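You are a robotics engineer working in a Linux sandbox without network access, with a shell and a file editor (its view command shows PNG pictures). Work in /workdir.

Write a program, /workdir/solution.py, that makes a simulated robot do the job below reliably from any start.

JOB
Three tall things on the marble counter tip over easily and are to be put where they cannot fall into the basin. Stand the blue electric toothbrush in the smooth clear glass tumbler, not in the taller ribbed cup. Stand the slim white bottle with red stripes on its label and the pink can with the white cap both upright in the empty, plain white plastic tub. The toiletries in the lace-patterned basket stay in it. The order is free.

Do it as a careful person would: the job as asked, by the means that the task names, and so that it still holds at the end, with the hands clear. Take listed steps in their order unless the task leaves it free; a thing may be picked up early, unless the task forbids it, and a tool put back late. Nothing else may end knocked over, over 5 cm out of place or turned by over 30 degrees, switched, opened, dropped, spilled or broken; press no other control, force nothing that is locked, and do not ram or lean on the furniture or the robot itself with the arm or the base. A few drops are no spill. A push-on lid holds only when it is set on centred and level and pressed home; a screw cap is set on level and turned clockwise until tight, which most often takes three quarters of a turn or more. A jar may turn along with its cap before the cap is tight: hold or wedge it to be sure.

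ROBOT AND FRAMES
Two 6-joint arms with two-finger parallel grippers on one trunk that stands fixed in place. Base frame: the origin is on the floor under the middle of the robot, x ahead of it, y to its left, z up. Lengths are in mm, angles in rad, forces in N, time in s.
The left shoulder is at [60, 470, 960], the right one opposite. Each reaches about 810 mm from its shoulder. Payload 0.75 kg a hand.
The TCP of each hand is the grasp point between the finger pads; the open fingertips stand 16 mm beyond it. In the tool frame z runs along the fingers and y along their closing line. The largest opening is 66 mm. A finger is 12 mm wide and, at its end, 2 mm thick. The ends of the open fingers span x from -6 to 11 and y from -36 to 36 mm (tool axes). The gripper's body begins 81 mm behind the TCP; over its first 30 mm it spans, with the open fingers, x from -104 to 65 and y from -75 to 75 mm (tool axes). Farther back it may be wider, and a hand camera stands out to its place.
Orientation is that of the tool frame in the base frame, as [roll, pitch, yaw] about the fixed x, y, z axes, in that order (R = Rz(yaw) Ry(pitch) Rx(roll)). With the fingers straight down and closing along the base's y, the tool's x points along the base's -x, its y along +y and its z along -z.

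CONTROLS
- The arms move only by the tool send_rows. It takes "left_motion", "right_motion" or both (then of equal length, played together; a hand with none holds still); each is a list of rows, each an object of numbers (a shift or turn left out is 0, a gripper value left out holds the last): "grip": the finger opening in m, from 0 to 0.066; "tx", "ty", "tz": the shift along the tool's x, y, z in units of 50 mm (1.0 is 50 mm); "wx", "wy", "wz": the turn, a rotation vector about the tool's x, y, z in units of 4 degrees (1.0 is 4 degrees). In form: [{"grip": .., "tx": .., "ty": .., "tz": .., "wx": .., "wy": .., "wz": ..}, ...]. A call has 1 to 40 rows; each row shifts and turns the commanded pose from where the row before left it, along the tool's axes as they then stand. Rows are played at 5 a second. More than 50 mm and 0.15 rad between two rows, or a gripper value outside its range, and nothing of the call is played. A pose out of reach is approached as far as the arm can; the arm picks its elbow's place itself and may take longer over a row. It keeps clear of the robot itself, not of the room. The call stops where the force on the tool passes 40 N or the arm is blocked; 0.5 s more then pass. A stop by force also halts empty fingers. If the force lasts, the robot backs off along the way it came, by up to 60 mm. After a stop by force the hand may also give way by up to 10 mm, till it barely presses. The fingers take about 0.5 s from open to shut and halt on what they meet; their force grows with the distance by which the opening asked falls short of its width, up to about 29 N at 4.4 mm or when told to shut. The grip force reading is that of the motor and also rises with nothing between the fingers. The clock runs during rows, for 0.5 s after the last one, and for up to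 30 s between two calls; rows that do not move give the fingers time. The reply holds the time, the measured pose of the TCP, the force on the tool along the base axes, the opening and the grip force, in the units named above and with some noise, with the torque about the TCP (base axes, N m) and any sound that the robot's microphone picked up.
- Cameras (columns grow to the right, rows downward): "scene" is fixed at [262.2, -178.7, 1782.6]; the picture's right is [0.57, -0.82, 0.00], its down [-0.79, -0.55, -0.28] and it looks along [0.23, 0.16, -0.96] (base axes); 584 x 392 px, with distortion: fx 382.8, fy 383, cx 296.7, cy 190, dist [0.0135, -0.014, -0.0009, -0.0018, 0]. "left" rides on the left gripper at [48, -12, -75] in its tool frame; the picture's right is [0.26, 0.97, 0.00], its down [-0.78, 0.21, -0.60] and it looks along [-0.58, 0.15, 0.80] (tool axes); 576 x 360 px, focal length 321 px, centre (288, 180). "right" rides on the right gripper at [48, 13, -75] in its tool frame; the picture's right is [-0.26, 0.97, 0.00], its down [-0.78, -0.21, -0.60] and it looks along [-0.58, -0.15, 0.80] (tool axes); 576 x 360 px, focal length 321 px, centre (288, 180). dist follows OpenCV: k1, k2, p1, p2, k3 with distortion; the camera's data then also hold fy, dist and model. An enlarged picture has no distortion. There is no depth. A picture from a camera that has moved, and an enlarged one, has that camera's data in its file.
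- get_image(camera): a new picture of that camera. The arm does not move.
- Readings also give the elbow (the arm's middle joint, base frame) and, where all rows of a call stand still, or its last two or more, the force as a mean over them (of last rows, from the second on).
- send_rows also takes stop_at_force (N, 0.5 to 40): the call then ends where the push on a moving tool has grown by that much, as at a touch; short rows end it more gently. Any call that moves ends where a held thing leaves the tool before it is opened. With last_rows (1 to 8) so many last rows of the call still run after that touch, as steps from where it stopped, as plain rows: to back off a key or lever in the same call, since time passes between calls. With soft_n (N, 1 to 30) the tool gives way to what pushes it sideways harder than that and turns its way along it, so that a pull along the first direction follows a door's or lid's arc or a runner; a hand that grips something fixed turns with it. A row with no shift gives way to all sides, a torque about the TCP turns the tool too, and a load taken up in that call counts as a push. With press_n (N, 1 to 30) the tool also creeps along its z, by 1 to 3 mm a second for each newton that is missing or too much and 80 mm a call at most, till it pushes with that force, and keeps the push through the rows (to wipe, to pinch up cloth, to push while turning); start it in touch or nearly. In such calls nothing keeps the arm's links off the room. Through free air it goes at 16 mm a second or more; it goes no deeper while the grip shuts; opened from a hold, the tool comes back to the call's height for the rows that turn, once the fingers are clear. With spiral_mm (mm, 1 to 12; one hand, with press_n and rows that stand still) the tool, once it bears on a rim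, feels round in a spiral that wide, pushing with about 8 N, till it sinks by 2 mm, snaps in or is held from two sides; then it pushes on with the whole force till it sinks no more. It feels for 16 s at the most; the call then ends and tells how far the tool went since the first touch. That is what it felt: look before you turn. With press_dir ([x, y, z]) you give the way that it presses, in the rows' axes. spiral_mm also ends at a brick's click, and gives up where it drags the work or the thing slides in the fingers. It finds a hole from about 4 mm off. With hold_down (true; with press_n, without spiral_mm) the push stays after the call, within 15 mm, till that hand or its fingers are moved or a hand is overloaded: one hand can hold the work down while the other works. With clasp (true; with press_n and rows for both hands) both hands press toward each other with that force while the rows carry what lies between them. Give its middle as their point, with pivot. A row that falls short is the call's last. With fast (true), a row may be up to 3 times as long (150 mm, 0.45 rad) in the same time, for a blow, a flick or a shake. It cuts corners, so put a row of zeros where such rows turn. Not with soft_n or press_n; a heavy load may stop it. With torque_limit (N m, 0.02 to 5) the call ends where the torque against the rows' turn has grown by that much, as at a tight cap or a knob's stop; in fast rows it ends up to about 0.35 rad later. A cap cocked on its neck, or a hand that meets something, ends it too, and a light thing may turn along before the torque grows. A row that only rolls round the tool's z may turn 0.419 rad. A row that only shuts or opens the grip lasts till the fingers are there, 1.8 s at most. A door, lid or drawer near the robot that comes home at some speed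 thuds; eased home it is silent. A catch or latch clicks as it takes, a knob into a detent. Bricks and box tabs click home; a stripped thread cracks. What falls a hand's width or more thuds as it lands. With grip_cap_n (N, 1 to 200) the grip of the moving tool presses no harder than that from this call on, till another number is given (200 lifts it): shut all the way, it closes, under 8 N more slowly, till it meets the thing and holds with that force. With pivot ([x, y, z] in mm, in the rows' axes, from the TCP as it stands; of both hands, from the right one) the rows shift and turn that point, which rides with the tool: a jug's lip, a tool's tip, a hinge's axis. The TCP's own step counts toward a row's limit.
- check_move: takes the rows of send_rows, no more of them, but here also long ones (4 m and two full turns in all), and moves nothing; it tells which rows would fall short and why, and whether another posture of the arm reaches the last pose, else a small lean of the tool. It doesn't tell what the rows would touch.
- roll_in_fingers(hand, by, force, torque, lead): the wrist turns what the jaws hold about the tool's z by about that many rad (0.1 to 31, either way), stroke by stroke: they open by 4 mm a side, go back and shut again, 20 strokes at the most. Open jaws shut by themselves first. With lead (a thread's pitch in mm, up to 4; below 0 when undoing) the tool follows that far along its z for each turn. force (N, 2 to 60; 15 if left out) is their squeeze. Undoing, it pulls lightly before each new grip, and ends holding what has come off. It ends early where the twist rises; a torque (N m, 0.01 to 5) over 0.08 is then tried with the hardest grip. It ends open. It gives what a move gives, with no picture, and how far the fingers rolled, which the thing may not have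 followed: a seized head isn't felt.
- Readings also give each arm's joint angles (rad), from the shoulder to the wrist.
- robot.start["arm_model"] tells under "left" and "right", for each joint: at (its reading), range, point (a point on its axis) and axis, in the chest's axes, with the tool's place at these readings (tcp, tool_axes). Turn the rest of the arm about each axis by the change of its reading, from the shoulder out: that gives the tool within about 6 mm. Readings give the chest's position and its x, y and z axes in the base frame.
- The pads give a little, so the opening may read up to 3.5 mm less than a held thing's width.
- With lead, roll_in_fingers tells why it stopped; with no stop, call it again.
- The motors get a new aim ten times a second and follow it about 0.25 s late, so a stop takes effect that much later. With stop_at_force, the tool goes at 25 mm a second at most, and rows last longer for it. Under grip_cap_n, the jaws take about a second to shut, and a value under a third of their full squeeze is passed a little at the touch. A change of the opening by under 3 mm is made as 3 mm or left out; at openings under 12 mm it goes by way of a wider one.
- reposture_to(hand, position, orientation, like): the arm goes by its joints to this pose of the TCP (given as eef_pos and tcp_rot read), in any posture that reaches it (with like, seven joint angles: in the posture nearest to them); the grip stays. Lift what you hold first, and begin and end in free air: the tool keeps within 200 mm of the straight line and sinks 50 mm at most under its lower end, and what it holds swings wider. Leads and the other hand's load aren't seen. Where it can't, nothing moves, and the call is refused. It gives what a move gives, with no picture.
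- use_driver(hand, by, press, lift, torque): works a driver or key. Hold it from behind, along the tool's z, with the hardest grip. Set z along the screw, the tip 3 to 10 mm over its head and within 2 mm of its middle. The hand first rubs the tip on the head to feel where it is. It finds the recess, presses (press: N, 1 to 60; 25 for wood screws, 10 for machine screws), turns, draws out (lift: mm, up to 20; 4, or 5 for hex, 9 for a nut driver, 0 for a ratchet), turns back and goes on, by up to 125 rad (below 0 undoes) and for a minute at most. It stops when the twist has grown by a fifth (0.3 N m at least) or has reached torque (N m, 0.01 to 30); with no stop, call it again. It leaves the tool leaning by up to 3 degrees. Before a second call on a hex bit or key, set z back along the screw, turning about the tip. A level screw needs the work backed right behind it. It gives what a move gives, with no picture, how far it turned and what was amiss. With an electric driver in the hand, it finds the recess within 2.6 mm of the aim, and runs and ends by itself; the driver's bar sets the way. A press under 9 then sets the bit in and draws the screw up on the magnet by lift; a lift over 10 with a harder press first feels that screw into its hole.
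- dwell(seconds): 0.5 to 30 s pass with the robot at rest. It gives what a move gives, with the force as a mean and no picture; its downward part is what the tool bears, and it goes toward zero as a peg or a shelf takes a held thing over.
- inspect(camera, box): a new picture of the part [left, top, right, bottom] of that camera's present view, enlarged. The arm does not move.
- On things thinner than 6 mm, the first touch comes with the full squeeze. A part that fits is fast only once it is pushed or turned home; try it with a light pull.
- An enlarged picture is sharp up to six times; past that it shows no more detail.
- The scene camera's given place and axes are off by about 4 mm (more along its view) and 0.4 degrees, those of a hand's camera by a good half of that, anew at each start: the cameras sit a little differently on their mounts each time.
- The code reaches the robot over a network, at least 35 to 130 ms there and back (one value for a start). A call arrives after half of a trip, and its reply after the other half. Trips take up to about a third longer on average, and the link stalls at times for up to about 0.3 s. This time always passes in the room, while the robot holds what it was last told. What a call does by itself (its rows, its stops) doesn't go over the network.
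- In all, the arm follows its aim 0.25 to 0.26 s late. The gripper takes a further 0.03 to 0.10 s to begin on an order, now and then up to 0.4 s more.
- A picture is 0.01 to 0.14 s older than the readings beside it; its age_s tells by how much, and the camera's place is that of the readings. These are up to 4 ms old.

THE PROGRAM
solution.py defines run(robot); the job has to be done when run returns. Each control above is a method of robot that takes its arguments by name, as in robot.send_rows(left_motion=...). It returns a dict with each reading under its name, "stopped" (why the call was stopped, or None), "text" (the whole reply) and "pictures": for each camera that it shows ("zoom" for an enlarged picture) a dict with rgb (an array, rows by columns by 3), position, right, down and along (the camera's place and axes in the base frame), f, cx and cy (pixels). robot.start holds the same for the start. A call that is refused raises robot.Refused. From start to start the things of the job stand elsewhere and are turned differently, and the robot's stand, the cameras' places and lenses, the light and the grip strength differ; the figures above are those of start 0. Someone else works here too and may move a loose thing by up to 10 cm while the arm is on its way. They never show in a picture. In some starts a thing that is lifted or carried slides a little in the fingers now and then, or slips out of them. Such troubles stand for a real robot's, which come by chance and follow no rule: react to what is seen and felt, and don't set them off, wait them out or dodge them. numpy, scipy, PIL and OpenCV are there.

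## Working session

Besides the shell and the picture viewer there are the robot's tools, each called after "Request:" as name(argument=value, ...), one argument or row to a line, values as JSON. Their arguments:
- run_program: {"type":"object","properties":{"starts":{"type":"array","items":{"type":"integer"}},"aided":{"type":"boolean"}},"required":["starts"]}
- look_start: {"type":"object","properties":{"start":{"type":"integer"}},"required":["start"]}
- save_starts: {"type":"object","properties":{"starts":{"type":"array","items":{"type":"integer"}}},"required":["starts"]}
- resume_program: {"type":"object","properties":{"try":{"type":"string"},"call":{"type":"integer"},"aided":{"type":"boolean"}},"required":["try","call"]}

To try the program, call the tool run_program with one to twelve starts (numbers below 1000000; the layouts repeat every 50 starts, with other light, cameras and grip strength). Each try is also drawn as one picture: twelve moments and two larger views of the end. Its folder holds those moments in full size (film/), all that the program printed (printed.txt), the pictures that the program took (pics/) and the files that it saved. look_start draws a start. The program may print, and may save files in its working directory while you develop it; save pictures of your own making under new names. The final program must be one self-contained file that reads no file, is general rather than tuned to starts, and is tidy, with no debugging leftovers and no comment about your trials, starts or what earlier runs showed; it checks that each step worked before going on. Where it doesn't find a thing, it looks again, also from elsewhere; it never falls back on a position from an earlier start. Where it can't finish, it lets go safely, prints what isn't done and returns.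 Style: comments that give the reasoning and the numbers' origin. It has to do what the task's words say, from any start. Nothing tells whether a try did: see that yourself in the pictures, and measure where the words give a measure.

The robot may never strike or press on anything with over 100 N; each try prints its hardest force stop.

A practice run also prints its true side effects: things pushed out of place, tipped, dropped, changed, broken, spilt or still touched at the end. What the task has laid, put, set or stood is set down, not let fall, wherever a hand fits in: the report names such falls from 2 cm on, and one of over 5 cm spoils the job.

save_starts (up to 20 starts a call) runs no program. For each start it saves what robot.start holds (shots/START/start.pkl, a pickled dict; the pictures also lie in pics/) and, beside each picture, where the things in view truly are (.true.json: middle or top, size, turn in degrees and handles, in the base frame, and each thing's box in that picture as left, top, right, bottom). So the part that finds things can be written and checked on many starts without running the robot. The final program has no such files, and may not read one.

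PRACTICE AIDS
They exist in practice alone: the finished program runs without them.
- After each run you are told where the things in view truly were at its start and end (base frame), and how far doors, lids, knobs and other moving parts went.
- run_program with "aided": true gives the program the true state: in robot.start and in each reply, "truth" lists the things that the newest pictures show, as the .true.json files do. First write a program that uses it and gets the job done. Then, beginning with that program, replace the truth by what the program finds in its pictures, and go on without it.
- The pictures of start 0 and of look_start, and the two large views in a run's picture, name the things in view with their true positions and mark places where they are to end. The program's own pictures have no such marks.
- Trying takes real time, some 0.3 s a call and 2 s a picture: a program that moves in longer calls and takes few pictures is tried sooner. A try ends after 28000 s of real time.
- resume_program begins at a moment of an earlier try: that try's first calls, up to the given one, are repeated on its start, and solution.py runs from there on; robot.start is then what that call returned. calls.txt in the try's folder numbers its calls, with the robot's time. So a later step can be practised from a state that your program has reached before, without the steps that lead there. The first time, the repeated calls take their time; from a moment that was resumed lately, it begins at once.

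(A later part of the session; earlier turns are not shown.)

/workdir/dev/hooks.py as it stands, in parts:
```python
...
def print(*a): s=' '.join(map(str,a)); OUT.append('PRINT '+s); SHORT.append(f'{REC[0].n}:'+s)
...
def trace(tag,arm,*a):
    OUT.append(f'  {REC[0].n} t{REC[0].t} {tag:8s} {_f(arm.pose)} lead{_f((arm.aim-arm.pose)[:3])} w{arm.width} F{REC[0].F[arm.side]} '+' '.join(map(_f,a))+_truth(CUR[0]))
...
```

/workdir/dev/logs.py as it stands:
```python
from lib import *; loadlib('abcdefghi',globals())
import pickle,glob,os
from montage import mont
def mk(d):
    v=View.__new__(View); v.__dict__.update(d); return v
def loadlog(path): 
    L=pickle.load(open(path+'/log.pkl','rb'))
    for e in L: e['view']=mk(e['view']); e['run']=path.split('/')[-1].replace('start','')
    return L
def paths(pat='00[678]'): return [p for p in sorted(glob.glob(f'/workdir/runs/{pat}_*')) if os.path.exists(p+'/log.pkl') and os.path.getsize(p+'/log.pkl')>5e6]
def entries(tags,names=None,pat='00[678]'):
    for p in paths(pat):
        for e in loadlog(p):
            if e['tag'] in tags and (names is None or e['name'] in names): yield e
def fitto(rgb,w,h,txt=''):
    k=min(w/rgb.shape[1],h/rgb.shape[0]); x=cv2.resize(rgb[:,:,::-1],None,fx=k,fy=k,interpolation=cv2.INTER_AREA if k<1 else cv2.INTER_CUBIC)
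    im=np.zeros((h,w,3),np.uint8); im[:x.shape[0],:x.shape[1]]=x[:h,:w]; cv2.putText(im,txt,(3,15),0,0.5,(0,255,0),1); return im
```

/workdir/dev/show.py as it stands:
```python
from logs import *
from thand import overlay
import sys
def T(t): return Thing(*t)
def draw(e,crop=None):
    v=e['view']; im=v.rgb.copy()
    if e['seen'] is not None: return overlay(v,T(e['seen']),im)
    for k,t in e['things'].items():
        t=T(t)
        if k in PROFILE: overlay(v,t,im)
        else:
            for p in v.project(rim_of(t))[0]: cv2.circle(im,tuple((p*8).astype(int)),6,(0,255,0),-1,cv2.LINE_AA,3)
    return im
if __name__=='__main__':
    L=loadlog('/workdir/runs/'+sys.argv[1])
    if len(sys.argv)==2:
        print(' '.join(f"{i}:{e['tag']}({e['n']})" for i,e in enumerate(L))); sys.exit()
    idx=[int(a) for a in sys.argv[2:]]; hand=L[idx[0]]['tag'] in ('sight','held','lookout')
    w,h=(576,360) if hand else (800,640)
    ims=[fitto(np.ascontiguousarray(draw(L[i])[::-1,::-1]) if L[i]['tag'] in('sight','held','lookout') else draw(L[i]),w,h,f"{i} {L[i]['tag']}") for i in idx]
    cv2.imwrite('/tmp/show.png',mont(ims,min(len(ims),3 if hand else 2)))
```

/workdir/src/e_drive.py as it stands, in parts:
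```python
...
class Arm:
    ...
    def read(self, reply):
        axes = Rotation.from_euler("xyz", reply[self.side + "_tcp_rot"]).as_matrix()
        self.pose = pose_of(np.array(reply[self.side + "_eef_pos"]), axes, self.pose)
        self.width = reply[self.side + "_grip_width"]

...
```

```bash
cd /workdir; cat runs/010_start0/trace.txt | sed 's/  */ /g' | cut -c1-215
```

```text
glass 0.80 glass@[ 592.7 -194.8 895. ] ax[0. 0.] T[593.0, -194.0, 941.0] tilt 0 z[895.0, 987.0]
tub 0.83 tub@[437.9 -55.7 895. ] ax[0. 0.] yaw71 T[436.0, -54.0, 934.0] tilt 0 z[895.0, 973.0]
can 0.90 can@[ 629.6 -106.7 895. ] ax[0. 0.] T[630.0, -105.0, 985.0] tilt 0 z[895.0, 1075.0]
brush 0.69 brush@[ 410.7 -196.4 895. ] ax[0. 0.] T[409.0, -196.0, 1002.0] tilt 0 z[895.0, 1110.0]
bottle 0.44 bottle@[573.4 101.6 895. ] ax[0. 0.] T[572.0, 104.0, 966.0] tilt 0 z[895.0, 1037.0]
JOB bottle left 0.23 [ 573.4 101.6 1022. ] [-7.5 30. ] [ 472.2 -52.9 1026. ] -37.50 T[572.0, 104.0, 966.0] tilt 0 z[895.0, 1037.0]
way 53.76 [179.3 53.8] T[572.0, 104.0, 966.0] tilt 0 z[895.0, 1037.0]
glass 0.78 glass@[ 592.3 -194.6 895. ] ax[0. 0.] False T[593.0, -194.0, 941.0] tilt 0 z[895.0, 987.0]
tub 0.84 tub@[437.9 -55.8 895. ] ax[0. 0.] yaw70 False T[436.0, -54.0, 934.0] tilt 0 z[895.0, 973.0]
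can 1.03 can@[ 629.2 -106.7 895. ] ax[0. 0.] T[630.0, -105.0, 985.0] tilt 0 z[895.0, 1075.0]
brush 0.82 brush@[ 410.9 -196.4 895. ] ax[0. 0.] T[409.0, -196.0, 1002.0] tilt 0 z[895.0, 1110.0]
bottle 0.56 bottle@[573.6 101.4 895. ] ax[0. 0.] T[572.0, 104.0, 966.0] tilt 0 z[895.0, 1037.0]
sight 0.20 bottle@[565.9 99.3 896.9] ax[-0.9 -1.5] [-9.4 -5.6 1.8] T[572.0, 104.0, 966.0] tilt 0 z[895.0, 1037.0]
 14 t17.9 approach [ 499.4 113.7 1043.9 -8.4 30.4 -0.1] lead[ 2.2 -2.7 -2.5] w65.9 F[-10.6, 12.0, -0.9] [ 64.6 -17.7 -20.1 0.9 -0.4 2. ] T[572.0, 104.0, 966.0] tilt 0 z[895.0, 1037.0]
sight 0.22 bottle@[568.5 101. 897.2] ax[-1.4 -1.8] [1.6 0.9 0.3] T[572.0, 104.0, 966.0] tilt 0 z[895.0, 1037.0]
 16 t25.4 approach [ 523.7 100.7 1036.9 -7.7 29.9 1.3] lead[ 2.2 -2.1 -4.7] w65.9 F[-11.9, 13.7, -2.4] [ 41.8 -3.8 -12.8 0.2 0.1 1. ] T[572.0, 104.0, 966.0] tilt 0 z[895.0, 1037.0]
sight 0.24 bottle@[564.2 101.2 896.5] ax[ 0.5 -1.7] [-0.3 0.6 -0.6] T[572.0, 104.0, 966.0] tilt 0 z[895.0, 1037.0]
 18 t27.4 approach [ 550.6 99. 1027.2 -7.1 30.3 3. ] lead[ 1.8 -2.2 -3.7] w65.9 F[-13.3, 13.0, -1.9] [14.6 -1.5 -3.8 -0.4 -0.3 -1.2] T[572.0, 104.0, 966.0] tilt 0 z[895.0, 1037.0]
sight 0.26 bottle@[567.8 102.3 896.8] ax[-1.3 -2. ] [-0.3 0.4 0.3] T[572.0, 104.0, 966.0] tilt 0 z[895.0, 1037.0]
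 20 t29.1 approach [ 563.9 97.6 1024.2 -7.6 29.9 1.6] lead[ 3.1 -2.3 -4.5] w65.9 F[-13.5, 12.9, 0.4] [ 1. 0.3 -0.5 0.1 0.1 0.9] T[572.0, 104.0, 966.0] tilt 0 z[895.0, 1037.0]
 21 t32.5 shut [ 565.3 97.4 1024.3 -6.6 29.7 2.2] lead[ 1.7 -2.1 -4.6] w25.3 F[-5.2, 6.2, 2.0] T[572.0, 103.0, 966.0] tilt 0 z[895.0, 1037.0]
 22 t34.3 rise [ 566.2 94.9 1041.8 -6.4 30.9 2.8] lead[0.8 0.4 7.9] w23.5 F[-8.7, 10.2, -6.3] T[571.0, 101.0, 982.0] tilt 1 z[910.0, 1053.0]
 23 t35.6 rise [ 567.4 95.8 1044.2 -6.3 30.3 2.7] lead[-1.3 2. 18. ] w23.5 F[7.7, -8.4, -3.2] T[573.0, 102.0, 984.0] tilt 1 z[912.0, 1055.0]
 24 t37.0 rise [ 566.5 97. 1052.6 -6.4 29.7 2.4] lead[-2.5 2.4 19.7] w23.5 F[13.9, -13.7, -1.7] T[573.0, 103.0, 992.0] tilt 1 z[920.0, 1064.0]
hold 0.12 bottle@[110.4 0. 67.2] ax[-49.2 -0. ] 1.74 [0. 0. 0.] 23.50 T[573.0, 103.0, 992.0] tilt 1 z[920.0, 1064.0]
way 22.19 [22.2 29.6] T[573.0, 103.0, 992.0] tilt 1 z[920.0, 1064.0]
 26 t40.1 carried [ 474.6 23.7 1145. -24.4 32.4 3.5] lead[-3.8 3.9 22.6] w23.5 F[1.6, -0.2, -9.7] T[478.0, 29.0, 1084.0] tilt 3 z[1011.0, 1156.0]
hold 0.13 bottle@[110.5 0. 67.2] ax[-49.2 -0. ] 1.84 [0. 0. 0.] 23.50 T[478.0, 29.0, 1084.0] tilt 3 z[1011.0, 1156.0]
tub 0.79 tub@[437.8 -55.6 895. ] ax[0. 0.] yaw70 False T[436.0, -54.0, 934.0] tilt 0 z[895.0, 973.0]
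way 29.60 [45.5 29.6] T[477.0, 28.0, 1084.0] tilt 3 z[1012.0, 1156.0]
 29 t43.7 carried [ 459. -51.2 1138.7 -37. 30.7 2.1] lead[ 3.1 -1.7 -0.6] w23.5 F[-13.5, 20.5, -10.5] T[464.0, -48.0, 1077.0] tilt 1 z[1006.0, 1148.0]
hold 0.18 bottle@[110.7 0. 67.3] ax[-49.2 -0. ] 2.09 [0. 0. 0.] 23.50 T[464.0, -48.0, 1077.0] tilt 1 z[1006.0, 1148.0]
tub 0.62 tub@[437.8 -55.1 895. ] ax[0. 0.] yaw70 True T[436.0, -54.0, 934.0] tilt 0 z[895.0, 973.0]
 32 t45.8 lower [ 465.1 -52.4 1125.1 -36.8 29.7 1.9] lead[-0.7 -1.6 -3. ] w23.4 F[3.1, -5.5, 5.7] [ 3. 0.5 94.8 0.7 -0.2 0.3] 0.00 T[470.0, -50.0, 1063.0] tilt 0 z[992.0, 1135.0]
 33 t47.2 lower [ 464.5 -54.5 1103.1 -37.2 30.2 1.9] lead[-2.1 0.2 3. ] w23.4 F[5.1, -10.3, 5.1] [ 2.4 -1.6 72.8 0.3 0.4 0.3] 0.00 T[469.0, -52.0, 1041.0] tilt 0 z[970.0, 1113.0]
 34 t48.5 lower [ 463.1 -54.4 1078.1 -37.4 30.6 1.9] lead[-2.4 1.1 12. ] w23.4 F[8.5, -15.1, 4.5] [ 1. -1.5 47.8 0.1 0.8 0.3] 0.00 T[468.0, -51.0, 1017.0] tilt 1 z[945.0, 1088.0]
 35 t49.9 lower [ 462.8 -53. 1059.8 -37.1 30.5 1.7] lead[-2.8 0.8 14.3] w23.4 F[11.2, -16.7, 2.5] [ 0.7 -0.1 29.5 0.4 0.7 0.1] 0.00 T[468.0, -49.0, 998.0] tilt 0 z[927.0, 1069.0]
 36 t51.2 lower [ 461.5 -53.5 1047.9 -37.7 29.9 1.7] lead[-1.9 1.3 14.4] w23.4 F[9.3, -15.5, 0.5] [-0.6 -0.6 17.6 -0.2 -0. 0. ] 0.00 T[468.0, -50.0, 986.0] tilt 0 z[915.0, 1058.0]
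 37 t52.4 lower [ 461.3 -53.2 1044.2 -37.8 29.7 1.6] lead[-1.3 1.4 11. ] w23.4 F[8.1, -15.5, 1.9] [-0.8 -0.3 13.9 -0.3 -0.2 -0. ] 0.00 T[468.0, -50.0, 983.0] tilt 0 z[912.0, 1054.0]
 38 t53.5 lower [ 460.9 -51.9 1038.8 -37.5 29.7 1.5] lead[-0.3 0.3 10.9] w23.4 F[8.3, -14.9, 1.7] [-1.2 1. 8.5 -0. -0.1 -0.1] 0.00 T[467.0, -49.0, 977.0] tilt 0 z[906.0, 1049.0]
 39 t54.7 lower [ 461.3 -52.3 1039.1 -37.8 29.2 1.3] lead[ 0.2 -0.1 5.6] w23.4 F[5.8, -12.0, 2.7] [-0.8 0.6 8.8 -0.3 -0.6 -0.3] 5.30 T[468.0, -50.0, 978.0] tilt 1 z[906.0, 1049.0]
 40 t55.8 lower [ 461.6 -51.9 1037.7 -37.7 29.1 1.2] lead[-0.1 -0.5 2. ] w23.4 F[4.9, -9.2, 2.8] [-0.5 1. 7.4 -0.2 -0.8 -0.4] 8.90 T[469.0, -49.0, 976.0] tilt 1 z[905.0, 1048.0]
 41 t57.0 lower [ 461.4 -51.3 1033.9 -37.7 29. 1.3] lead[ 0.1 -1.1 0.8] w23.4 F[4.2, -10.3, 2.3] [-0.7 1.6 3.6 -0.2 -0.9 -0.3] 0.00 T[469.0, -49.0, 973.0] tilt 1 z[901.0, 1044.0]
 42 t58.1 lower [ 461.3 -51.4 1031.2 -37.8 28.5 1.3] lead[ 0.2 -1. -1.5] w23.4 F[5.1, -11.8, 4.5] [-0.8 1.5 0.9 -0.3 -1.4 -0.3] 0.00 T[468.0, -49.0, 970.0] tilt 1 z[899.0, 1042.0]
 43 t59.2 lower [ 461.7 -51.4 1031. -37.8 28. 1.2] lead[-0.2 -1. -6.3] w23.2 F[5.4, -10.4, 6.6] [-0.4 1.5 0.7 -0.3 -1.8 -0.4] 4.80 T[469.0, -49.0, 970.0] tilt 1 z[899.0, 1042.0]
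 44 t60.4 lower [ 461.9 -52.1 1030.7 -38. 27.6 1.3] lead[ -0.4 -0.3 -11. ] w23.2 F[4.8, -8.8, 7.5] [-0.2 0.8 0.4 -0.5 -2.3 -0.3] 9.50 T[469.0, -49.0, 970.0] tilt 1 z[899.0, 1041.0]
 45 t61.6 lower [ 462. -52.5 1030.5 -38.2 27.2 1.3] lead[ -0.5 0.1 -15.8] w23.2 F[3.2, -6.6, 9.5] [-0.1 0.4 0.2 -0.7 -2.7 -0.3] 14.30 T[469.0, -49.0, 970.0] tilt 0 z[899.0, 1041.0]
hold 0.12 bottle@[110.3 0. 67.1] ax[-49.2 -0. ] 1.63 [0. 0. 0.] 23.20 T[468.0, -48.0, 970.0] tilt 0 z[899.0, 1041.0]
 48 t64.8 open [ 462.2 -49.8 1030.1 -37.5 28.7 1.4] lead[-0.7 -2.6 -1.1] w56.6 F[-0.7, 1.6, 2.4] T[468.0, -48.0, 970.0] tilt 0 z[899.0, 1041.0]
 49 t67.5 back [ 406.3 -8.7 1043.3 -37.5 29.6 1.8] lead[-2.5 0.5 12.2] w56.6 F[10.8, -15.8, -0.7] T[468.0, -48.0, 970.0] tilt 0 z[899.0, 1041.0]
sight 0.24 bottle@[462.2 -51.5 902.1] ax[-2.1 -0.6] [-4.7 -0.6 0.3] T[468.0, -48.0, 970.0] tilt 0 z[899.0, 1041.0]
way 48.02 [ 48. 169.7] T[468.0, -48.0, 970.0] tilt 0 z[899.0, 1041.0]
glass 0.79 glass@[ 592.3 -194.6 895. ] ax[0. 0.] False T[593.0, -194.0, 941.0] tilt 0 z[895.0, 987.0]
tub 0.85 tub@[437.8 -55.7 895. ] ax[0. 0.] yaw70 False T[436.0, -54.0, 934.0] tilt 0 z[895.0, 973.0]
can 1.03 can@[ 629.2 -106.7 895. ] ax[0. 0.] T[630.0, -105.0, 985.0] tilt 0 z[895.0, 1075.0]
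brush 0.82 brush@[ 410.9 -196.4 895. ] ax[0. 0.] T[409.0, -196.0, 1002.0] tilt 0 z[895.0, 1110.0]
bottle 0.50 bottle@[469.2 -49.5 899. ] ax[0. 0.] T[468.0, -48.0, 970.0] tilt 0 z[899.0, 1041.0]
JOB can right 0.18 [ 629.2 -106.7 1035. ] [37.5 42. ] [ 405.1 -57.9 1039. ] 22.50 T[630.0, -105.0, 985.0] tilt 0 z[895.0, 1075.0]
way 41.90 [214.1 41.9] T[630.0, -105.0, 985.0] tilt 0 z[895.0, 1075.0]
glass 0.14 glass@[ 593.3 -173.9 895. ] ax[0. 0.] True T[593.0, -194.0, 941.0] tilt 0 z[895.0, 987.0]
tub 0.85 tub@[437.9 -55.8 895. ] ax[0. 0.] yaw70 False T[436.0, -54.0, 934.0] tilt 0 z[895.0, 973.0]
brush 0.82 brush@[ 410.8 -196.3 895. ] ax[0. 0.] T[409.0, -196.0, 1002.0] tilt 0 z[895.0, 1110.0]
can 0.89 can@[ 629.1 -106.6 895. ] ax[0. 0.] T[630.0, -105.0, 985.0] tilt 0 z[895.0, 1075.0]
bottle 0.50 bottle@[469.3 -49.5 899. ] ax[0. 0.] T[468.0, -48.0, 970.0] tilt 0 z[899.0, 1041.0]
sight 0.39 can@[ 630.5 -105.4 894. ] ax[-0.3 0.4] [ 0.7 2.4 -1. ] T[630.0, -105.0, 985.0] tilt 0 z[895.0, 1075.0]
 61 t81.3 approach [ 572.5 -147.7 1064.2 38.2 42.2 0.8] lead[ 1.1 -1.6 -2.3] w65.9 F[1.7, 1.4, 6.7] [ 57.3 43.4 -30.2 -0.7 -0.2 -1.4] T[630.0, -105.0, 985.0] tilt 0 z[895.0, 1075.0]
sight 0.42 can@[ 632.6 -103.7 894.2] ax[-1.3 -0.1] [-0.4 0.3 0.2] T[630.0, -105.0, 985.0] tilt 0 z[895.0, 1075.0]
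 63 t90.7 approach [ 599.3 -133. 1046.7 37.4 42.4 -0.7] lead[0.6 3.1 0.1] w65.9 F[-18.6, -11.6, -6.2] [ 30.2 28.9 -12.5 0.1 -0.4 -0.2] T[630.0, -105.0, 985.0] tilt 0 z[895.0, 1075.0]
sight 0.38 can@[ 633.1 -103. 894.2] ax[-1.6 -0.4] [-0.3 0.2 0. ] T[630.0, -105.0, 985.0] tilt 0 z[895.0, 1075.0]
 65 t92.8 approach [ 617.5 -111.9 1038.5 37.3 42.1 -1. ] lead[0.7 1.9 1.5] w65.9 F[-20.4, -13.8, -6.8] [11.7 8.1 -4.3 0.2 -0. 0. ] T[630.0, -105.0, 985.0] tilt 0 z[895.0, 1075.0]
sight 0.36 can@[ 631.8 -103.4 893.7] ax[-1. -0.1] [ 0.2 0.3 -0.5] T[630.0, -105.0, 985.0] tilt 0 z[895.0, 1075.0]
 67 t94.5 approach [ 629. -103. 1034.1 37.8 41.8 -1. ] lead[0.9 1.1 1.6] w65.9 F[-22.3, -14.7, -6.9] [ 0.4 -0.6 -0.4 -0.3 0.2 0.3] T[630.0, -105.0, 985.0] tilt 0 z[895.0, 1075.0]
 68 t97.4 shut [ 629.1 -102.4 1033.9 37.3 41.9 -1.6] lead[0.8 0.5 1.7] w44.2 F[-11.6, -6.8, 1.1] T[631.0, -106.0, 985.0] tilt 1 z[895.0, 1076.0]
 69 t99.1 rise [ 624.9 -104.3 1043.4 37.7 43.5 -1.4] lead[ 0.2 -0.6 22.2] w44.2 F[-10.9, -6.4, -9.9] T[626.0, -108.0, 995.0] tilt 2 z[904.0, 1086.0]
 70 t100.7 rise [ 626.8 -104.9 1063.3 37. 42.3 -1.8] lead[-2.4 -1.1 22.8] w44.2 F[-9.6, -6.5, -10.5] T[628.0, -108.0, 1015.0] tilt 1 z[924.0, 1105.0]
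hold 0.33 can@[103.1 0. 94.7] ax[-42.2 -0. ] -0.38 [0. 0. 0.] 44.20 T[628.0, -108.0, 1015.0] tilt 1 z[924.0, 1105.0]
way 15.70 [21.5 15.7] T[628.0, -108.0, 1015.0] tilt 1 z[924.0, 1105.0]
 72 t103.4 carried [ 551.8 -96.6 1124. 36.1 44.4 -1.4] lead[-8.1 -5.2 25.6] w44.2 F[22.9, 16.6, 6.6] T[551.0, -101.0, 1075.0] tilt 3 z[983.0, 1166.0]
hold 0.36 can@[102.7 0. 94.3] ax[-42.2 -0. ] -0.96 [0. 0. 0.] 44.20 T[551.0, -101.0, 1075.0] tilt 3 z[983.0, 1166.0]
tub 0.74 tub@[438. -55.7 895. ] ax[0. 0.] yaw70 False T[436.0, -54.0, 934.0] tilt 0 z[895.0, 973.0]
way 15.70 [26.6 15.7] T[551.0, -101.0, 1074.0] tilt 3 z[983.0, 1166.0]
 75 t108.5 carried [ 402.7 -54.9 1140.4 22.2 42.6 -2.1] lead[3.3 0.1 4.7] w44.2 F[-9.9, -15.3, -9.7] T[403.0, -59.0, 1089.0] tilt 2 z[998.0, 1180.0]
hold 0.36 can@[102.9 0. 94.5] ax[-42.2 -0. ] -0.75 [0. 0. 0.] 44.20 T[403.0, -59.0, 1089.0] tilt 2 z[998.0, 1180.0]
tub 0.46 tub@[436.8 -54.7 895. ] ax[0. 0.] yaw70 True T[436.0, -54.0, 934.0] tilt 0 z[895.0, 973.0]
 78 t110.8 lower [ 406.7 -53.5 1127.9 22.1 41.6 -1.5] lead[ 1.7 -1. 1.2] w44.2 F[-0.2, 3.9, 5.9] [ 0.7 1.3 90.6 -0.4 -0.2 -0.5] 0.00 T[408.0, -58.0, 1077.0] tilt 1 z[986.0, 1167.0]
 79 t112.2 lower [ 406.9 -53.4 1111. 22.2 42. -1.3] lead[ 1. -2. 2.1] w44.2 F[2.6, 6.0, 5.5] [ 0.9 1.4 73.7 -0.3 0.2 -0.2] 0.00 T[408.0, -58.0, 1060.0] tilt 1 z[969.0, 1150.0]
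 80 t113.5 lower [ 406.4 -54.2 1091.9 22.4 42.2 -1.2] lead[ 0.8 -2.2 5.2] w44.2 F[4.0, 8.6, 4.9] [ 0.4 0.6 54.6 -0.1 0.4 -0.1] 0.00 T[408.0, -59.0, 1041.0] tilt 1 z[950.0, 1131.0]
 81 t114.9 lower [ 407.2 -55.5 1074.3 22.4 41.8 -1. ] lead[-0.2 -1.3 6.8] w44.2 F[4.0, 8.5, 3.9] [ 1.2 -0.7 37. -0.1 0. 0.1] 0.00 T[409.0, -60.0, 1023.0] tilt 1 z[933.0, 1114.0]
 82 t116.2 lower [ 406.4 -56.3 1062.5 22.5 41.6 -0.8] lead[-0.3 -0. 3.8] w44.2 F[3.1, 6.1, 4.5] [ 0.4 -1.5 25.2 0. -0.2 0.3] 0.00 T[408.0, -61.0, 1011.0] tilt 1 z[921.0, 1102.0]
 83 t117.6 lower [ 406.4 -56.8 1057.9 22.4 41.4 -0.5] lead[-0.6 1.5 -1.7] w44.2 F[-0.6, -1.4, 2.4] [ 0.4 -2. 20.6 -0.1 -0.3 0.5] 0.00 T[409.0, -61.0, 1007.0] tilt 1 z[916.0, 1097.0]
 84 t118.7 lower [ 405. -54.4 1050.6 22.6 41.2 -0.5] lead[ 0.5 0.6 -2.6] w44.2 F[1.1, 1.4, 5.6] [-1. 0.4 13.3 0.1 -0.6 0.5] 0.00 T[407.0, -59.0, 999.0] tilt 1 z[909.0, 1090.0]
 85 t120.0 lower [ 404.8 -54.1 1045.4 22.5 41.5 -1.3] lead[ 1.4 -0. -2.7] w44.2 F[0.3, 1.8, 4.2] [-1.2 0.7 8.1 -0. -0.3 -0.3] 0.00 T[407.0, -59.0, 994.0] tilt 0 z[904.0, 1085.0]
 86 t121.1 lower [ 405.1 -54.6 1040. 22.8 41.6 -1.5] lead[ 1.9 -0. -2.3] w44.2 F[0.4, 3.9, 8.0] [-0.9 0.2 2.7 0.3 -0.2 -0.5] 0.00 T[407.0, -60.0, 989.0] tilt 0 z[899.0, 1079.0]
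 87 t122.3 lower [ 405.6 -54.1 1039.9 23.1 41.1 -1.5] lead[ 1.4 -0.5 -7.2] w44.2 F[1.2, 5.7, 9.5] [-0.4 0.7 2.6 0.6 -0.7 -0.4] 4.90 T[408.0, -60.0, 989.0] tilt 0 z[899.0, 1079.0]
 88 t123.5 lower [ 406.7 -53.2 1039.9 23.2 40.5 -1.3] lead[ 0.3 -1.4 -12.2] w44.2 F[2.3, 7.3, 13.3] [ 0.7 1.6 2.6 0.7 -1.3 -0.3] 9.90 T[409.0, -59.0, 989.0] tilt 1 z[899.0, 1080.0]
 89 t124.6 lower [ 407.9 -52.8 1039.6 23.5 39.9 -1.1] lead[ -0.9 -1.8 -16.9] w44.2 F[2.5, 9.6, 17.5] [ 1.9 2. 2.3 1. -1.8 -0. ] 14.60 T[410.0, -59.0, 989.0] tilt 1 z[899.0, 1080.0]
hold 0.33 can@[102.6 0. 94.2] ax[-42.2 -0. ] -1.14 [0. 0. 0.] 44.20 T[408.0, -60.0, 989.0] tilt 0 z[899.0, 1079.0]
 92 t128.9 open [ 405.5 -54.7 1039.6 23.2 41.4 -0.7] lead[ 1.5 0.1 -2.3] w65.9 F[-1.1, -1.5, -1.2] T[408.0, -60.0, 989.0] tilt 0 z[899.0, 1079.0]
 93 t131.6 back [ 344.6 -80.6 1061.4 22. 42.6 -2.4] lead[-2.1 -1.7 10.4] w65.9 F[8.6, 14.8, 1.9] T[408.0, -60.0, 989.0] tilt 0 z[899.0, 1079.0]
sight 0.43 can@[409.5 -55.4 903.7] ax[-2.8 -1.1] [-2.7 -3.4 3.5] T[408.0, -60.0, 989.0] tilt 0 z[899.0, 1079.0]
way 39.89 [ 39.9 217.9] T[408.0, -60.0, 989.0] tilt 0 z[899.0, 1079.0]
glass 0.79 glass@[ 592.4 -194.7 895. ] ax[0. 0.] False T[593.0, -194.0, 941.0] tilt 0 z[895.0, 987.0]
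tub 0.85 tub@[437.9 -55.7 895. ] ax[0. 0.] yaw70 False T[436.0, -54.0, 934.0] tilt 0 z[895.0, 973.0]
brush 0.82 brush@[ 410.9 -196.4 895. ] ax[0. 0.] T[409.0, -196.0, 1002.0] tilt 0 z[895.0, 1110.0]
can 0.78 can@[409.5 -61.2 899. ] ax[0. 0.] T[408.0, -60.0, 989.0] tilt 0 z[899.0, 1079.0]
bottle 0.52 bottle@[469.5 -49.4 899. ] ax[0. 0.] T[468.0, -48.0, 970.0] tilt 0 z[899.0, 1041.0]
JOB brush right 0.01 [ 410.9 -196.4 1055. ] [67.5 30. ] [ 592.4 -194.7 1067. ] 52.50 T[409.0, -196.0, 1002.0] tilt 0 z[895.0, 1110.0]
way 47.11 [211.5 47.1] T[409.0, -196.0, 1002.0] tilt 0 z[895.0, 1110.0]
glass 0.79 glass@[ 592.4 -194.7 895. ] ax[0. 0.] False T[593.0, -194.0, 941.0] tilt 0 z[895.0, 987.0]
tub 0.85 tub@[437.9 -55.7 895. ] ax[0. 0.] yaw70 False T[436.0, -54.0, 934.0] tilt 0 z[895.0, 973.0]
brush 0.83 brush@[ 410.6 -196.5 895. ] ax[0. 0.] T[409.0, -196.0, 1002.0] tilt 0 z[895.0, 1110.0]
can 0.78 can@[409.5 -61.2 899. ] ax[0. 0.] T[408.0, -60.0, 989.0] tilt 0 z[899.0, 1079.0]
bottle 0.52 bottle@[469.5 -49.4 899. ] ax[0. 0.] T[468.0, -48.0, 970.0] tilt 0 z[899.0, 1041.0]
sight 0.35 brush@[ 404.6 -203.2 890.6] ax[0.7 1.4] [-4.4 -2.8 -4.4] T[409.0, -196.0, 1002.0] tilt 0 z[895.0, 1110.0]
 105 t145.6 approach [ 383.1 -264.9 1078.6 67.9 29.9 -0.1] lead[ 0.1 1.6 -4.2] w65.9 F[-0.5, 1.9, 4.8] [ 24.6 68.5 -28.1 -0.4 0.1 0.2] T[409.0, -196.0, 1002.0] tilt 0 z[895.0, 1110.0]
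sight 0.40 brush@[ 405.9 -199.8 891. ] ax[0.3 0.6] [0.2 1.2 0.4] T[409.0, -196.0, 1002.0] tilt 0 z[895.0, 1110.0]
 107 t155.3 approach [ 390.5 -235.6 1059.8 67.8 30.1 0.3] lead[ 1.7 3.2 -2.6] w65.9 F[-4.7, -4.4, 2.2] [17.4 40.3 -8.9 -0.3 -0.1 -0.3] T[409.0, -196.0, 1002.0] tilt 0 z[895.0, 1110.0]
sight 0.48 brush@[ 412.9 -189.7 891.6] ax[-1.6 -1.8] [1.7 3.3 0.5] T[409.0, -196.0, 1002.0] tilt 0 z[895.0, 1110.0]
 109 t157.4 approach [ 401.4 -209.4 1053. 67.5 30.2 0.2] lead[ 2.3 3.1 -0.5] w65.9 F[-11.0, -6.3, -1.4] [ 8.2 17.4 -1.5 -0. -0.2 -1.2] T[409.0, -196.0, 1002.0] tilt 0 z[895.0, 1110.0]
sight 0.53 brush@[ 412.6 -190.5 891.6] ax[-1.5 -1.5] [-0. 0.2 0. ] T[409.0, -196.0, 1002.0] tilt 0 z[895.0, 1110.0]
 111 t159.4 approach [ 409.1 -193.7 1050.5 67.3 30.2 -0.6] lead[2.7 4.8 0.4] w65.9 F[-10.5, -7.3, -1.1] [ 0.4 1.9 0.9 0.2 -0.2 -0.3] T[409.0, -196.0, 1002.0] tilt 0 z[895.0, 1110.0]
 112 t162.3 shut [ 410.1 -192. 1051.1 66.8 30.2 -1.2] lead[ 1.8 3.1 -0.1] w8.4 F[-9.6, -4.8, -0.1] T[411.0, -197.0, 1003.0] tilt 1 z[895.0, 1111.0]
 113 t164.1 rise [ 413.9 -190.8 1065.3 67.3 31.5 0.1] lead[-2. 1.9 15.7] w8.4 F[0.8, 0.8, -11.2] T[413.0, -197.0, 1017.0] tilt 3 z[909.0, 1125.0]
 114 t165.4 rise [ 410.4 -191.4 1081.6 66.9 30.3 -1.2] lead[-2.3 1.3 15.2] w8.4 F[3.7, 2.2, -8.4] T[411.0, -196.0, 1033.0] tilt 1 z[925.0, 1141.0]
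hold 0.39 brush@[135.4 0. 83.8] ax[-48.5 0. ] 0.20 [0. 0. 0.] 8.40 T[411.0, -196.0, 1033.0] tilt 1 z[925.0, 1141.0]
way 28.70 [28.7 33.7] T[411.0, -196.0, 1033.0] tilt 1 z[925.0, 1141.0]
 116 t168.4 carried [ 485.2 -209.5 1190.4 61.4 30.6 -0.6] lead[2.2 0.6 0.6] w8.4 F[-14.6, -2.7, -10.2] T[484.0, -215.0, 1141.0] tilt 2 z[1033.0, 1249.0]
hold 0.32 brush@[135.5 0. 83.8] ax[-48.5 0. ] 0.28 [0. 0. 0.] 8.40 T[484.0, -215.0, 1141.0] tilt 2 z[1033.0, 1249.0]
glass 0.70 glass@[ 593.2 -194.4 895. ] ax[0. 0.] False T[593.0, -194.0, 941.0] tilt 0 z[895.0, 987.0]
way 33.68 [74.3 33.7] T[484.0, -215.0, 1142.0] tilt 2 z[1034.0, 1250.0]
 119 t171.6 carried [ 589.2 -195. 1160.9 52.9 30.9 -0.3] lead[1.7 3.5 4.7] w8.4 F[-18.7, -7.7, -8.5] T[587.0, -200.0, 1111.0] tilt 3 z[1003.0, 1220.0]
hold 0.38 brush@[135.1 0. 83.6] ax[-48.5 0. ] -0.16 [0. 0. 0.] 8.40 T[587.0, -200.0, 1111.0] tilt 3 z[1003.0, 1220.0]
glass 0.66 glass@[ 593.2 -194.2 895. ] ax[0. 0.] True T[593.0, -194.0, 941.0] tilt 0 z[895.0, 987.0]
 122 t173.4 lower [ 593.8 -191.8 1149.3 51.9 30.1 -1.1] lead[-1.5 3.2 0.3] w8.4 F[6.4, 0.8, 5.8] [ 2.9 -0.3 86.9 -0.6 -0.1 -0.5] 0.00 T[593.0, -197.0, 1100.0] tilt 2 z[992.0, 1208.0]
 123 t174.8 lower [ 592.6 -190.7 1127.6 52.3 30.8 -0.6] lead[-2.3 2.3 6. ] w8.4 F[9.5, 1.8, 4.4] [ 1.7 0.8 65.2 -0.2 0.6 0. ] 0.00 T[591.0, -196.0, 1078.0] tilt 2 z[970.0, 1186.0]
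 124 t176.2 lower [ 591.7 -189.7 1107.7 52.6 30.7 -0.4] lead[-2.6 0.7 9.9] w8.4 F[12.8, 3.6, 4.3] [ 0.8 1.8 45.3 0.1 0.5 0.2] 0.00 T[590.0, -195.0, 1058.0] tilt 2 z[950.0, 1166.0]
 125 t177.5 lower [ 589.5 -188.6 1092. 53.3 30.2 -0.3] lead[-1. -1.7 9.6] w8.4 F[12.9, 4.4, 4.1] [-1.4 2.9 29.6 0.8 0. 0.4] 0.00 T[589.0, -194.0, 1043.0] tilt 2 z[935.0, 1151.0]
 126 t178.8 lower [ 590.2 -190.6 1084.6 52.9 30. -0.9] lead[-0.7 -1.7 5.1] w8.4 F[8.4, 2.7, 2.9] [-0.7 0.9 22.2 0.4 -0.2 -0.2] 0.00 T[590.0, -196.0, 1035.0] tilt 2 z[927.0, 1143.0]
 127 t180.2 lower [ 591. -192.7 1077.4 52.1 29.9 -0.7] lead[-1. -0.2 3.4] w8.4 F[7.4, 2.1, 4.3] [ 0.1 -1.2 15. -0.4 -0.3 -0.1] 0.00 T[590.0, -198.0, 1028.0] tilt 2 z[920.0, 1136.0]
 128 t181.4 lower [ 590.9 -193. 1074.3 51.9 29.7 -1. ] lead[-1. 0.9 0.5] w8.4 F[6.3, 0.3, 4.6] [-0. -1.5 11.9 -0.6 -0.5 -0.4] 0.00 T[591.0, -198.0, 1025.0] tilt 2 z[917.0, 1133.0]
 129 t182.5 lower [ 590.7 -193.1 1073. 52. 29.9 -1.1] lead[-0.8 2. -3.2] w8.4 F[-6.6, -2.4, -0.3] [-0.2 -1.6 10.6 -0.5 -0.3 -0.5] 3.70 T[591.0, -199.0, 1024.0] tilt 2 z[916.0, 1132.0]
 130 t183.7 lower [ 591. -192.5 1069.5 52.1 30. -1.1] lead[-1.1 1.4 -4.7] w8.4 F[2.3, -0.4, 5.9] [ 0.1 -1. 7.1 -0.4 -0.2 -0.5] 0.00 T[591.0, -198.0, 1020.0] tilt 2 z[912.0, 1128.0]
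 131 t184.8 lower [ 590.6 -192.1 1064.1 52.2 30. -1. ] lead[-0.7 1.7 -4.3] w8.4 F[1.7, 0.0, 4.4] [-0.3 -0.6 1.7 -0.3 -0.2 -0.3] 0.00 T[590.0, -198.0, 1015.0] tilt 2 z[907.0, 1123.0]
 132 t186.0 lower [ 590.6 -191.2 1063.9 52.3 29.4 -0.9] lead[-0.7 0.8 -9.1] w8.4 F[6.4, 0.7, 9.9] [-0.3 0.3 1.5 -0.2 -0.8 -0.2] 4.80 T[590.0, -197.0, 1015.0] tilt 1 z[907.0, 1123.0]
 133 t187.1 lower [ 591.2 -190.8 1063.8 52.2 28.7 -0.6] lead[ -1.3 0.4 -14. ] w8.4 F[10.7, 2.4, 13.1] [ 0.3 0.7 1.4 -0.3 -1.5 0. ] 9.70 T[591.0, -196.0, 1015.0] tilt 2 z[907.0, 1123.0]
 134 t188.3 lower [ 591.3 -190.3 1063.7 52.1 28.2 -0.7] lead[ -1.4 -0.1 -18.9] w8.4 F[12.2, 3.0, 14.4] [ 0.4 1.2 1.3 -0.4 -2. -0.1] 14.60 T[591.0, -196.0, 1015.0] tilt 2 z[907.0, 1123.0]
hold 0.40 brush@[134.9 0. 83.5] ax[-48.5 0. ] -0.37 [0. 0. 0.] 8.30 T[590.0, -197.0, 1015.0] tilt 1 z[907.0, 1123.0]
 137 t192.8 open [ 589.4 -190. 1065.1 52.7 28.8 -0.6] lead[ 0.5 -0.4 -5.7] w65.8 F[1.4, 1.8, 1.7] T[588.0, -195.0, 1014.0] tilt 0 z[907.0, 1122.0]
 138 t195.6 back [ 549.9 -246.8 1073. 53.4 31.1 0.7] lead[-4.1 -1.3 13.1] w65.8 F[16.3, 4.7, 1.0] T[588.0, -195.0, 1014.0] tilt 0 z[907.0, 1122.0]
sight 0.41 brush@[ 592.6 -189.3 903.6] ax[-1.9 -2. ] [-1.3 -2.4 -1.3] T[588.0, -195.0, 1014.0] tilt 0 z[907.0, 1122.0]
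way 39.89 [ 39.9 217.9] T[588.0, -195.0, 1014.0] tilt 0 z[907.0, 1122.0]
glass 0.74 glass@[ 592.4 -194.6 895. ] ax[0. 0.] False T[593.0, -194.0, 941.0] tilt 0 z[895.0, 987.0]
tub 0.85 tub@[437.9 -55.7 895. ] ax[0. 0.] yaw70 False T[436.0, -54.0, 934.0] tilt 0 z[895.0, 973.0]
brush 0.94 brush@[ 589.3 -196. 907. ] ax[0. 0.] T[588.0, -195.0, 1014.0] tilt 0 z[907.0, 1122.0]
can 0.78 can@[409.5 -61.2 899. ] ax[0. 0.] T[408.0, -60.0, 989.0] tilt 0 z[899.0, 1079.0]
bottle 0.52 bottle@[469.5 -49.4 899. ] ax[0. 0.] T[468.0, -48.0, 970.0] tilt 0 z[899.0, 1041.0]
```

View /workdir/runs/010_start0/film.png

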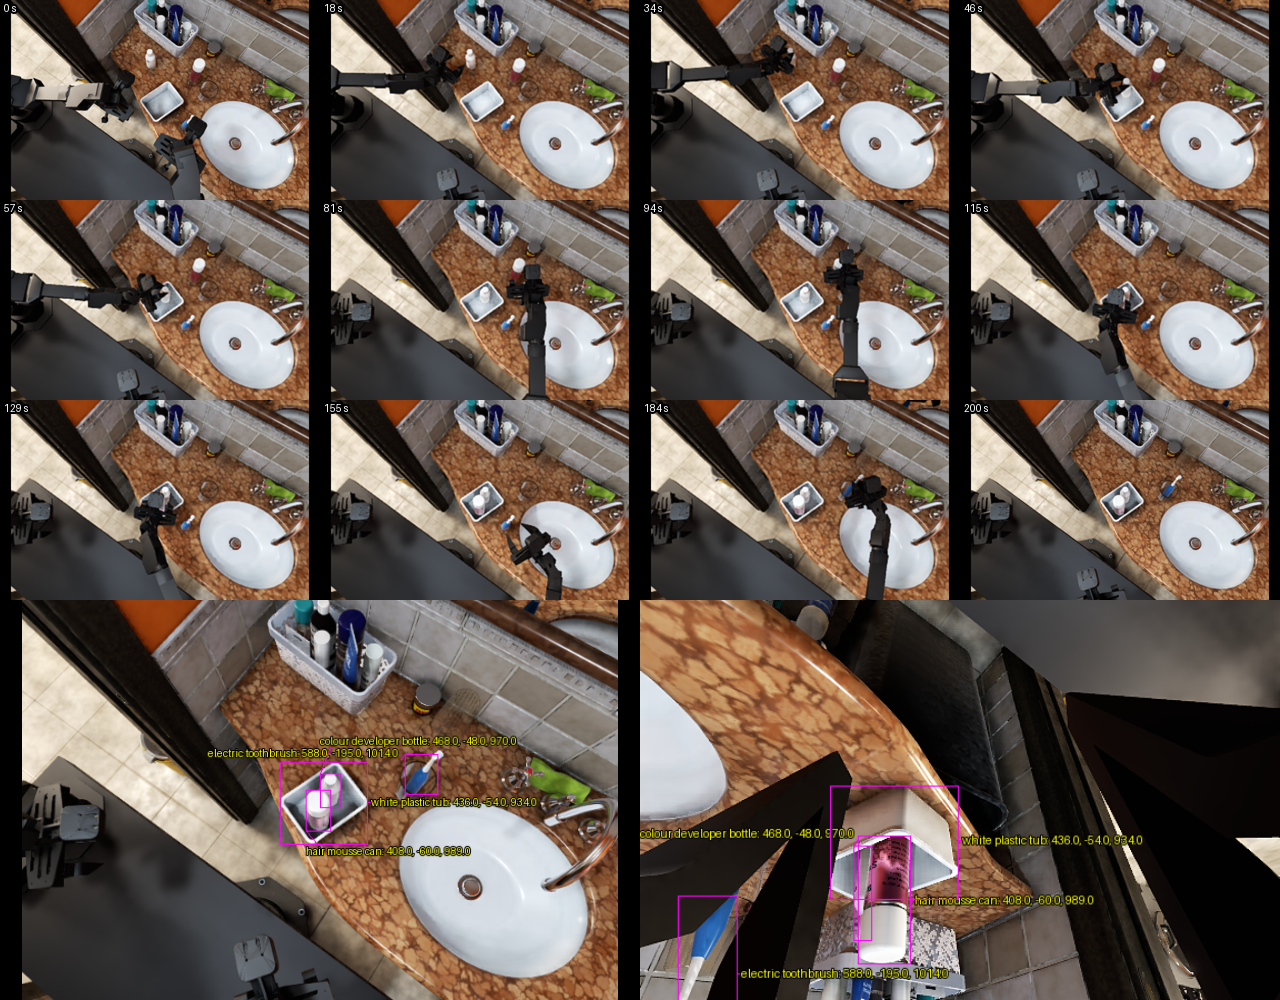

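```bash
cd /workdir/dev; cat > summ.py <<'E'
import sys,glob,re
for p in sorted(glob.glob(f'/workdir/runs/{sys.argv[1]}_*'),key=lambda p:int(p.split('start')[-1])):
    try: L=open(p+'/trace.txt').read().split('\n')
    except: print(p,'none'); continue
    out=p.split('/')[-1]; last=None
    for l in L:
        w=l.split()
        if not w: continue
        if w[0]=='JOB': out+=f'\n  {w[1]} {w[2][0]} c{w[3]}'
        elif w[0]=='sight': out+=f' s{w[1][1:]}'
        elif w[0]=='hold': out+=f' h{w[1][1:]}'+(f"({m})" if abs(m:=round(float(re.search(r'ax\[[^\]]*\] (\S+)',l)[1])))>3 else '')
        elif w[0]=='way' and float(w[1])<14: out+=f' way{w[1]}'
        elif w[0] in('PRINT','STOP','TXT','TROUBLE'): out+=' <'+l.strip()[:60]+'>'
        elif len(w)>2 and w[2]=='lower': last=l
        elif len(w)>2 and w[2]=='open' and last:
            m=re.search(r'\[([^\]]*)\] (\S+)( T.*)?$',last[last.index('F['):].split('] ',1)[1]); out+=f' left{float(m[1].split()[2]):.0f}'
            if m[3]: out+=' '+m[3][m[3].index('tilt'):].replace('.0','').replace('tilt ','t').split(',')[0]
            last=None
    print(out)
E
python summ.py 010; python show.py 010_start0; python show.py 010_start0 2 5 6 7 9 11
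```

```text
010_start0
  bottle l c0.23 s.20 s.22 s.24 s.26 h.12 h.13 h.18 h.12 left0 t0 z[899 s.24
  can r c0.18 s.39 s.42 s.38 s.36 h.33 h.36 h.36 h.33 left2 t1 z[899 s.43
  brush r c0.01 s.35 s.40 s.48 s.53 h.39 h.32 h.38 h.40 left1 t2 z[907 s.41
010_start1
  bottle l c0.18 s.19 s.22 s.20 s.22 h.18 h.13 h.17 h.17 left-0 t2 z[898 s.25
  can r c0.15 s.39 s.47 s.42 s.39 h.36 h.37 way12.86 h.39(6) h.39(5) left3 t1 z[899 s.45
  brush r c0.01 s.30 s.40 s.48 s.50 s.50 h.41 h.35 h.37 h.41 left-1 t0 z[907 s.47
010_start3
  brush r c0.48 s.38 s.36 s.40 s.43 h.37 h.38 h.35 h.42 left-1 t1 z[907 s.47
  can r c0.45 s.42 s.45 s.43 s.45 h.47 h.47 h.42 h.46 left5 t1 z[899 s.46
  bottle l c0.25 s.20 s.16 s.13 s.20 h.17 h.17 h.19 h.21 left-4 t2 z[899 s.25
010_start10
  can r c0.48 s.39 s.51 s.47 s.43 h.40 h.40 h.35 h.39 left2 t2 z[898 s.47
  brush r c0.28 s.34 s.40 s.39 s.40 h.36 h.28 h.28 h.36 left0 t0 z[907 s.40
  bottle l c0.26 s.28 s.31 s.28 s.31 h.26 way13.00 h.29 h.25 h.27 left3 t3 z[898 s.29
0:survey(8) 1:pre_scene(13) 2:sight(14) 3:sight(16) 4:sight(18) 5:sight(20) 6:held(25) 7:held(27) 8:hover_scene(28) 9:held(30) 10:hover_scene(31) 11:held(47) 12:sight(50) 13:survey(55) 14:pre_scene(60) 15:sight(61) 16:sight(63) 17:sight(65) 18:sight(67) 19:held(71) 20:held(73) 21:hover_scene(74) 22:held(76) 23:hover_scene(77) 24:held(91) 25:sight(94) 26:survey(99) 27:pre_scene(104) 28:sight(105) 29:sight(107) 30:sight(109) 31:sight(111) 32:held(115) 33:held(117) 34:hover_scene(118) 35:held(120) 36:hover_scene(121) 37:held(136) 38:sight(139) 39:survey(144)
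```

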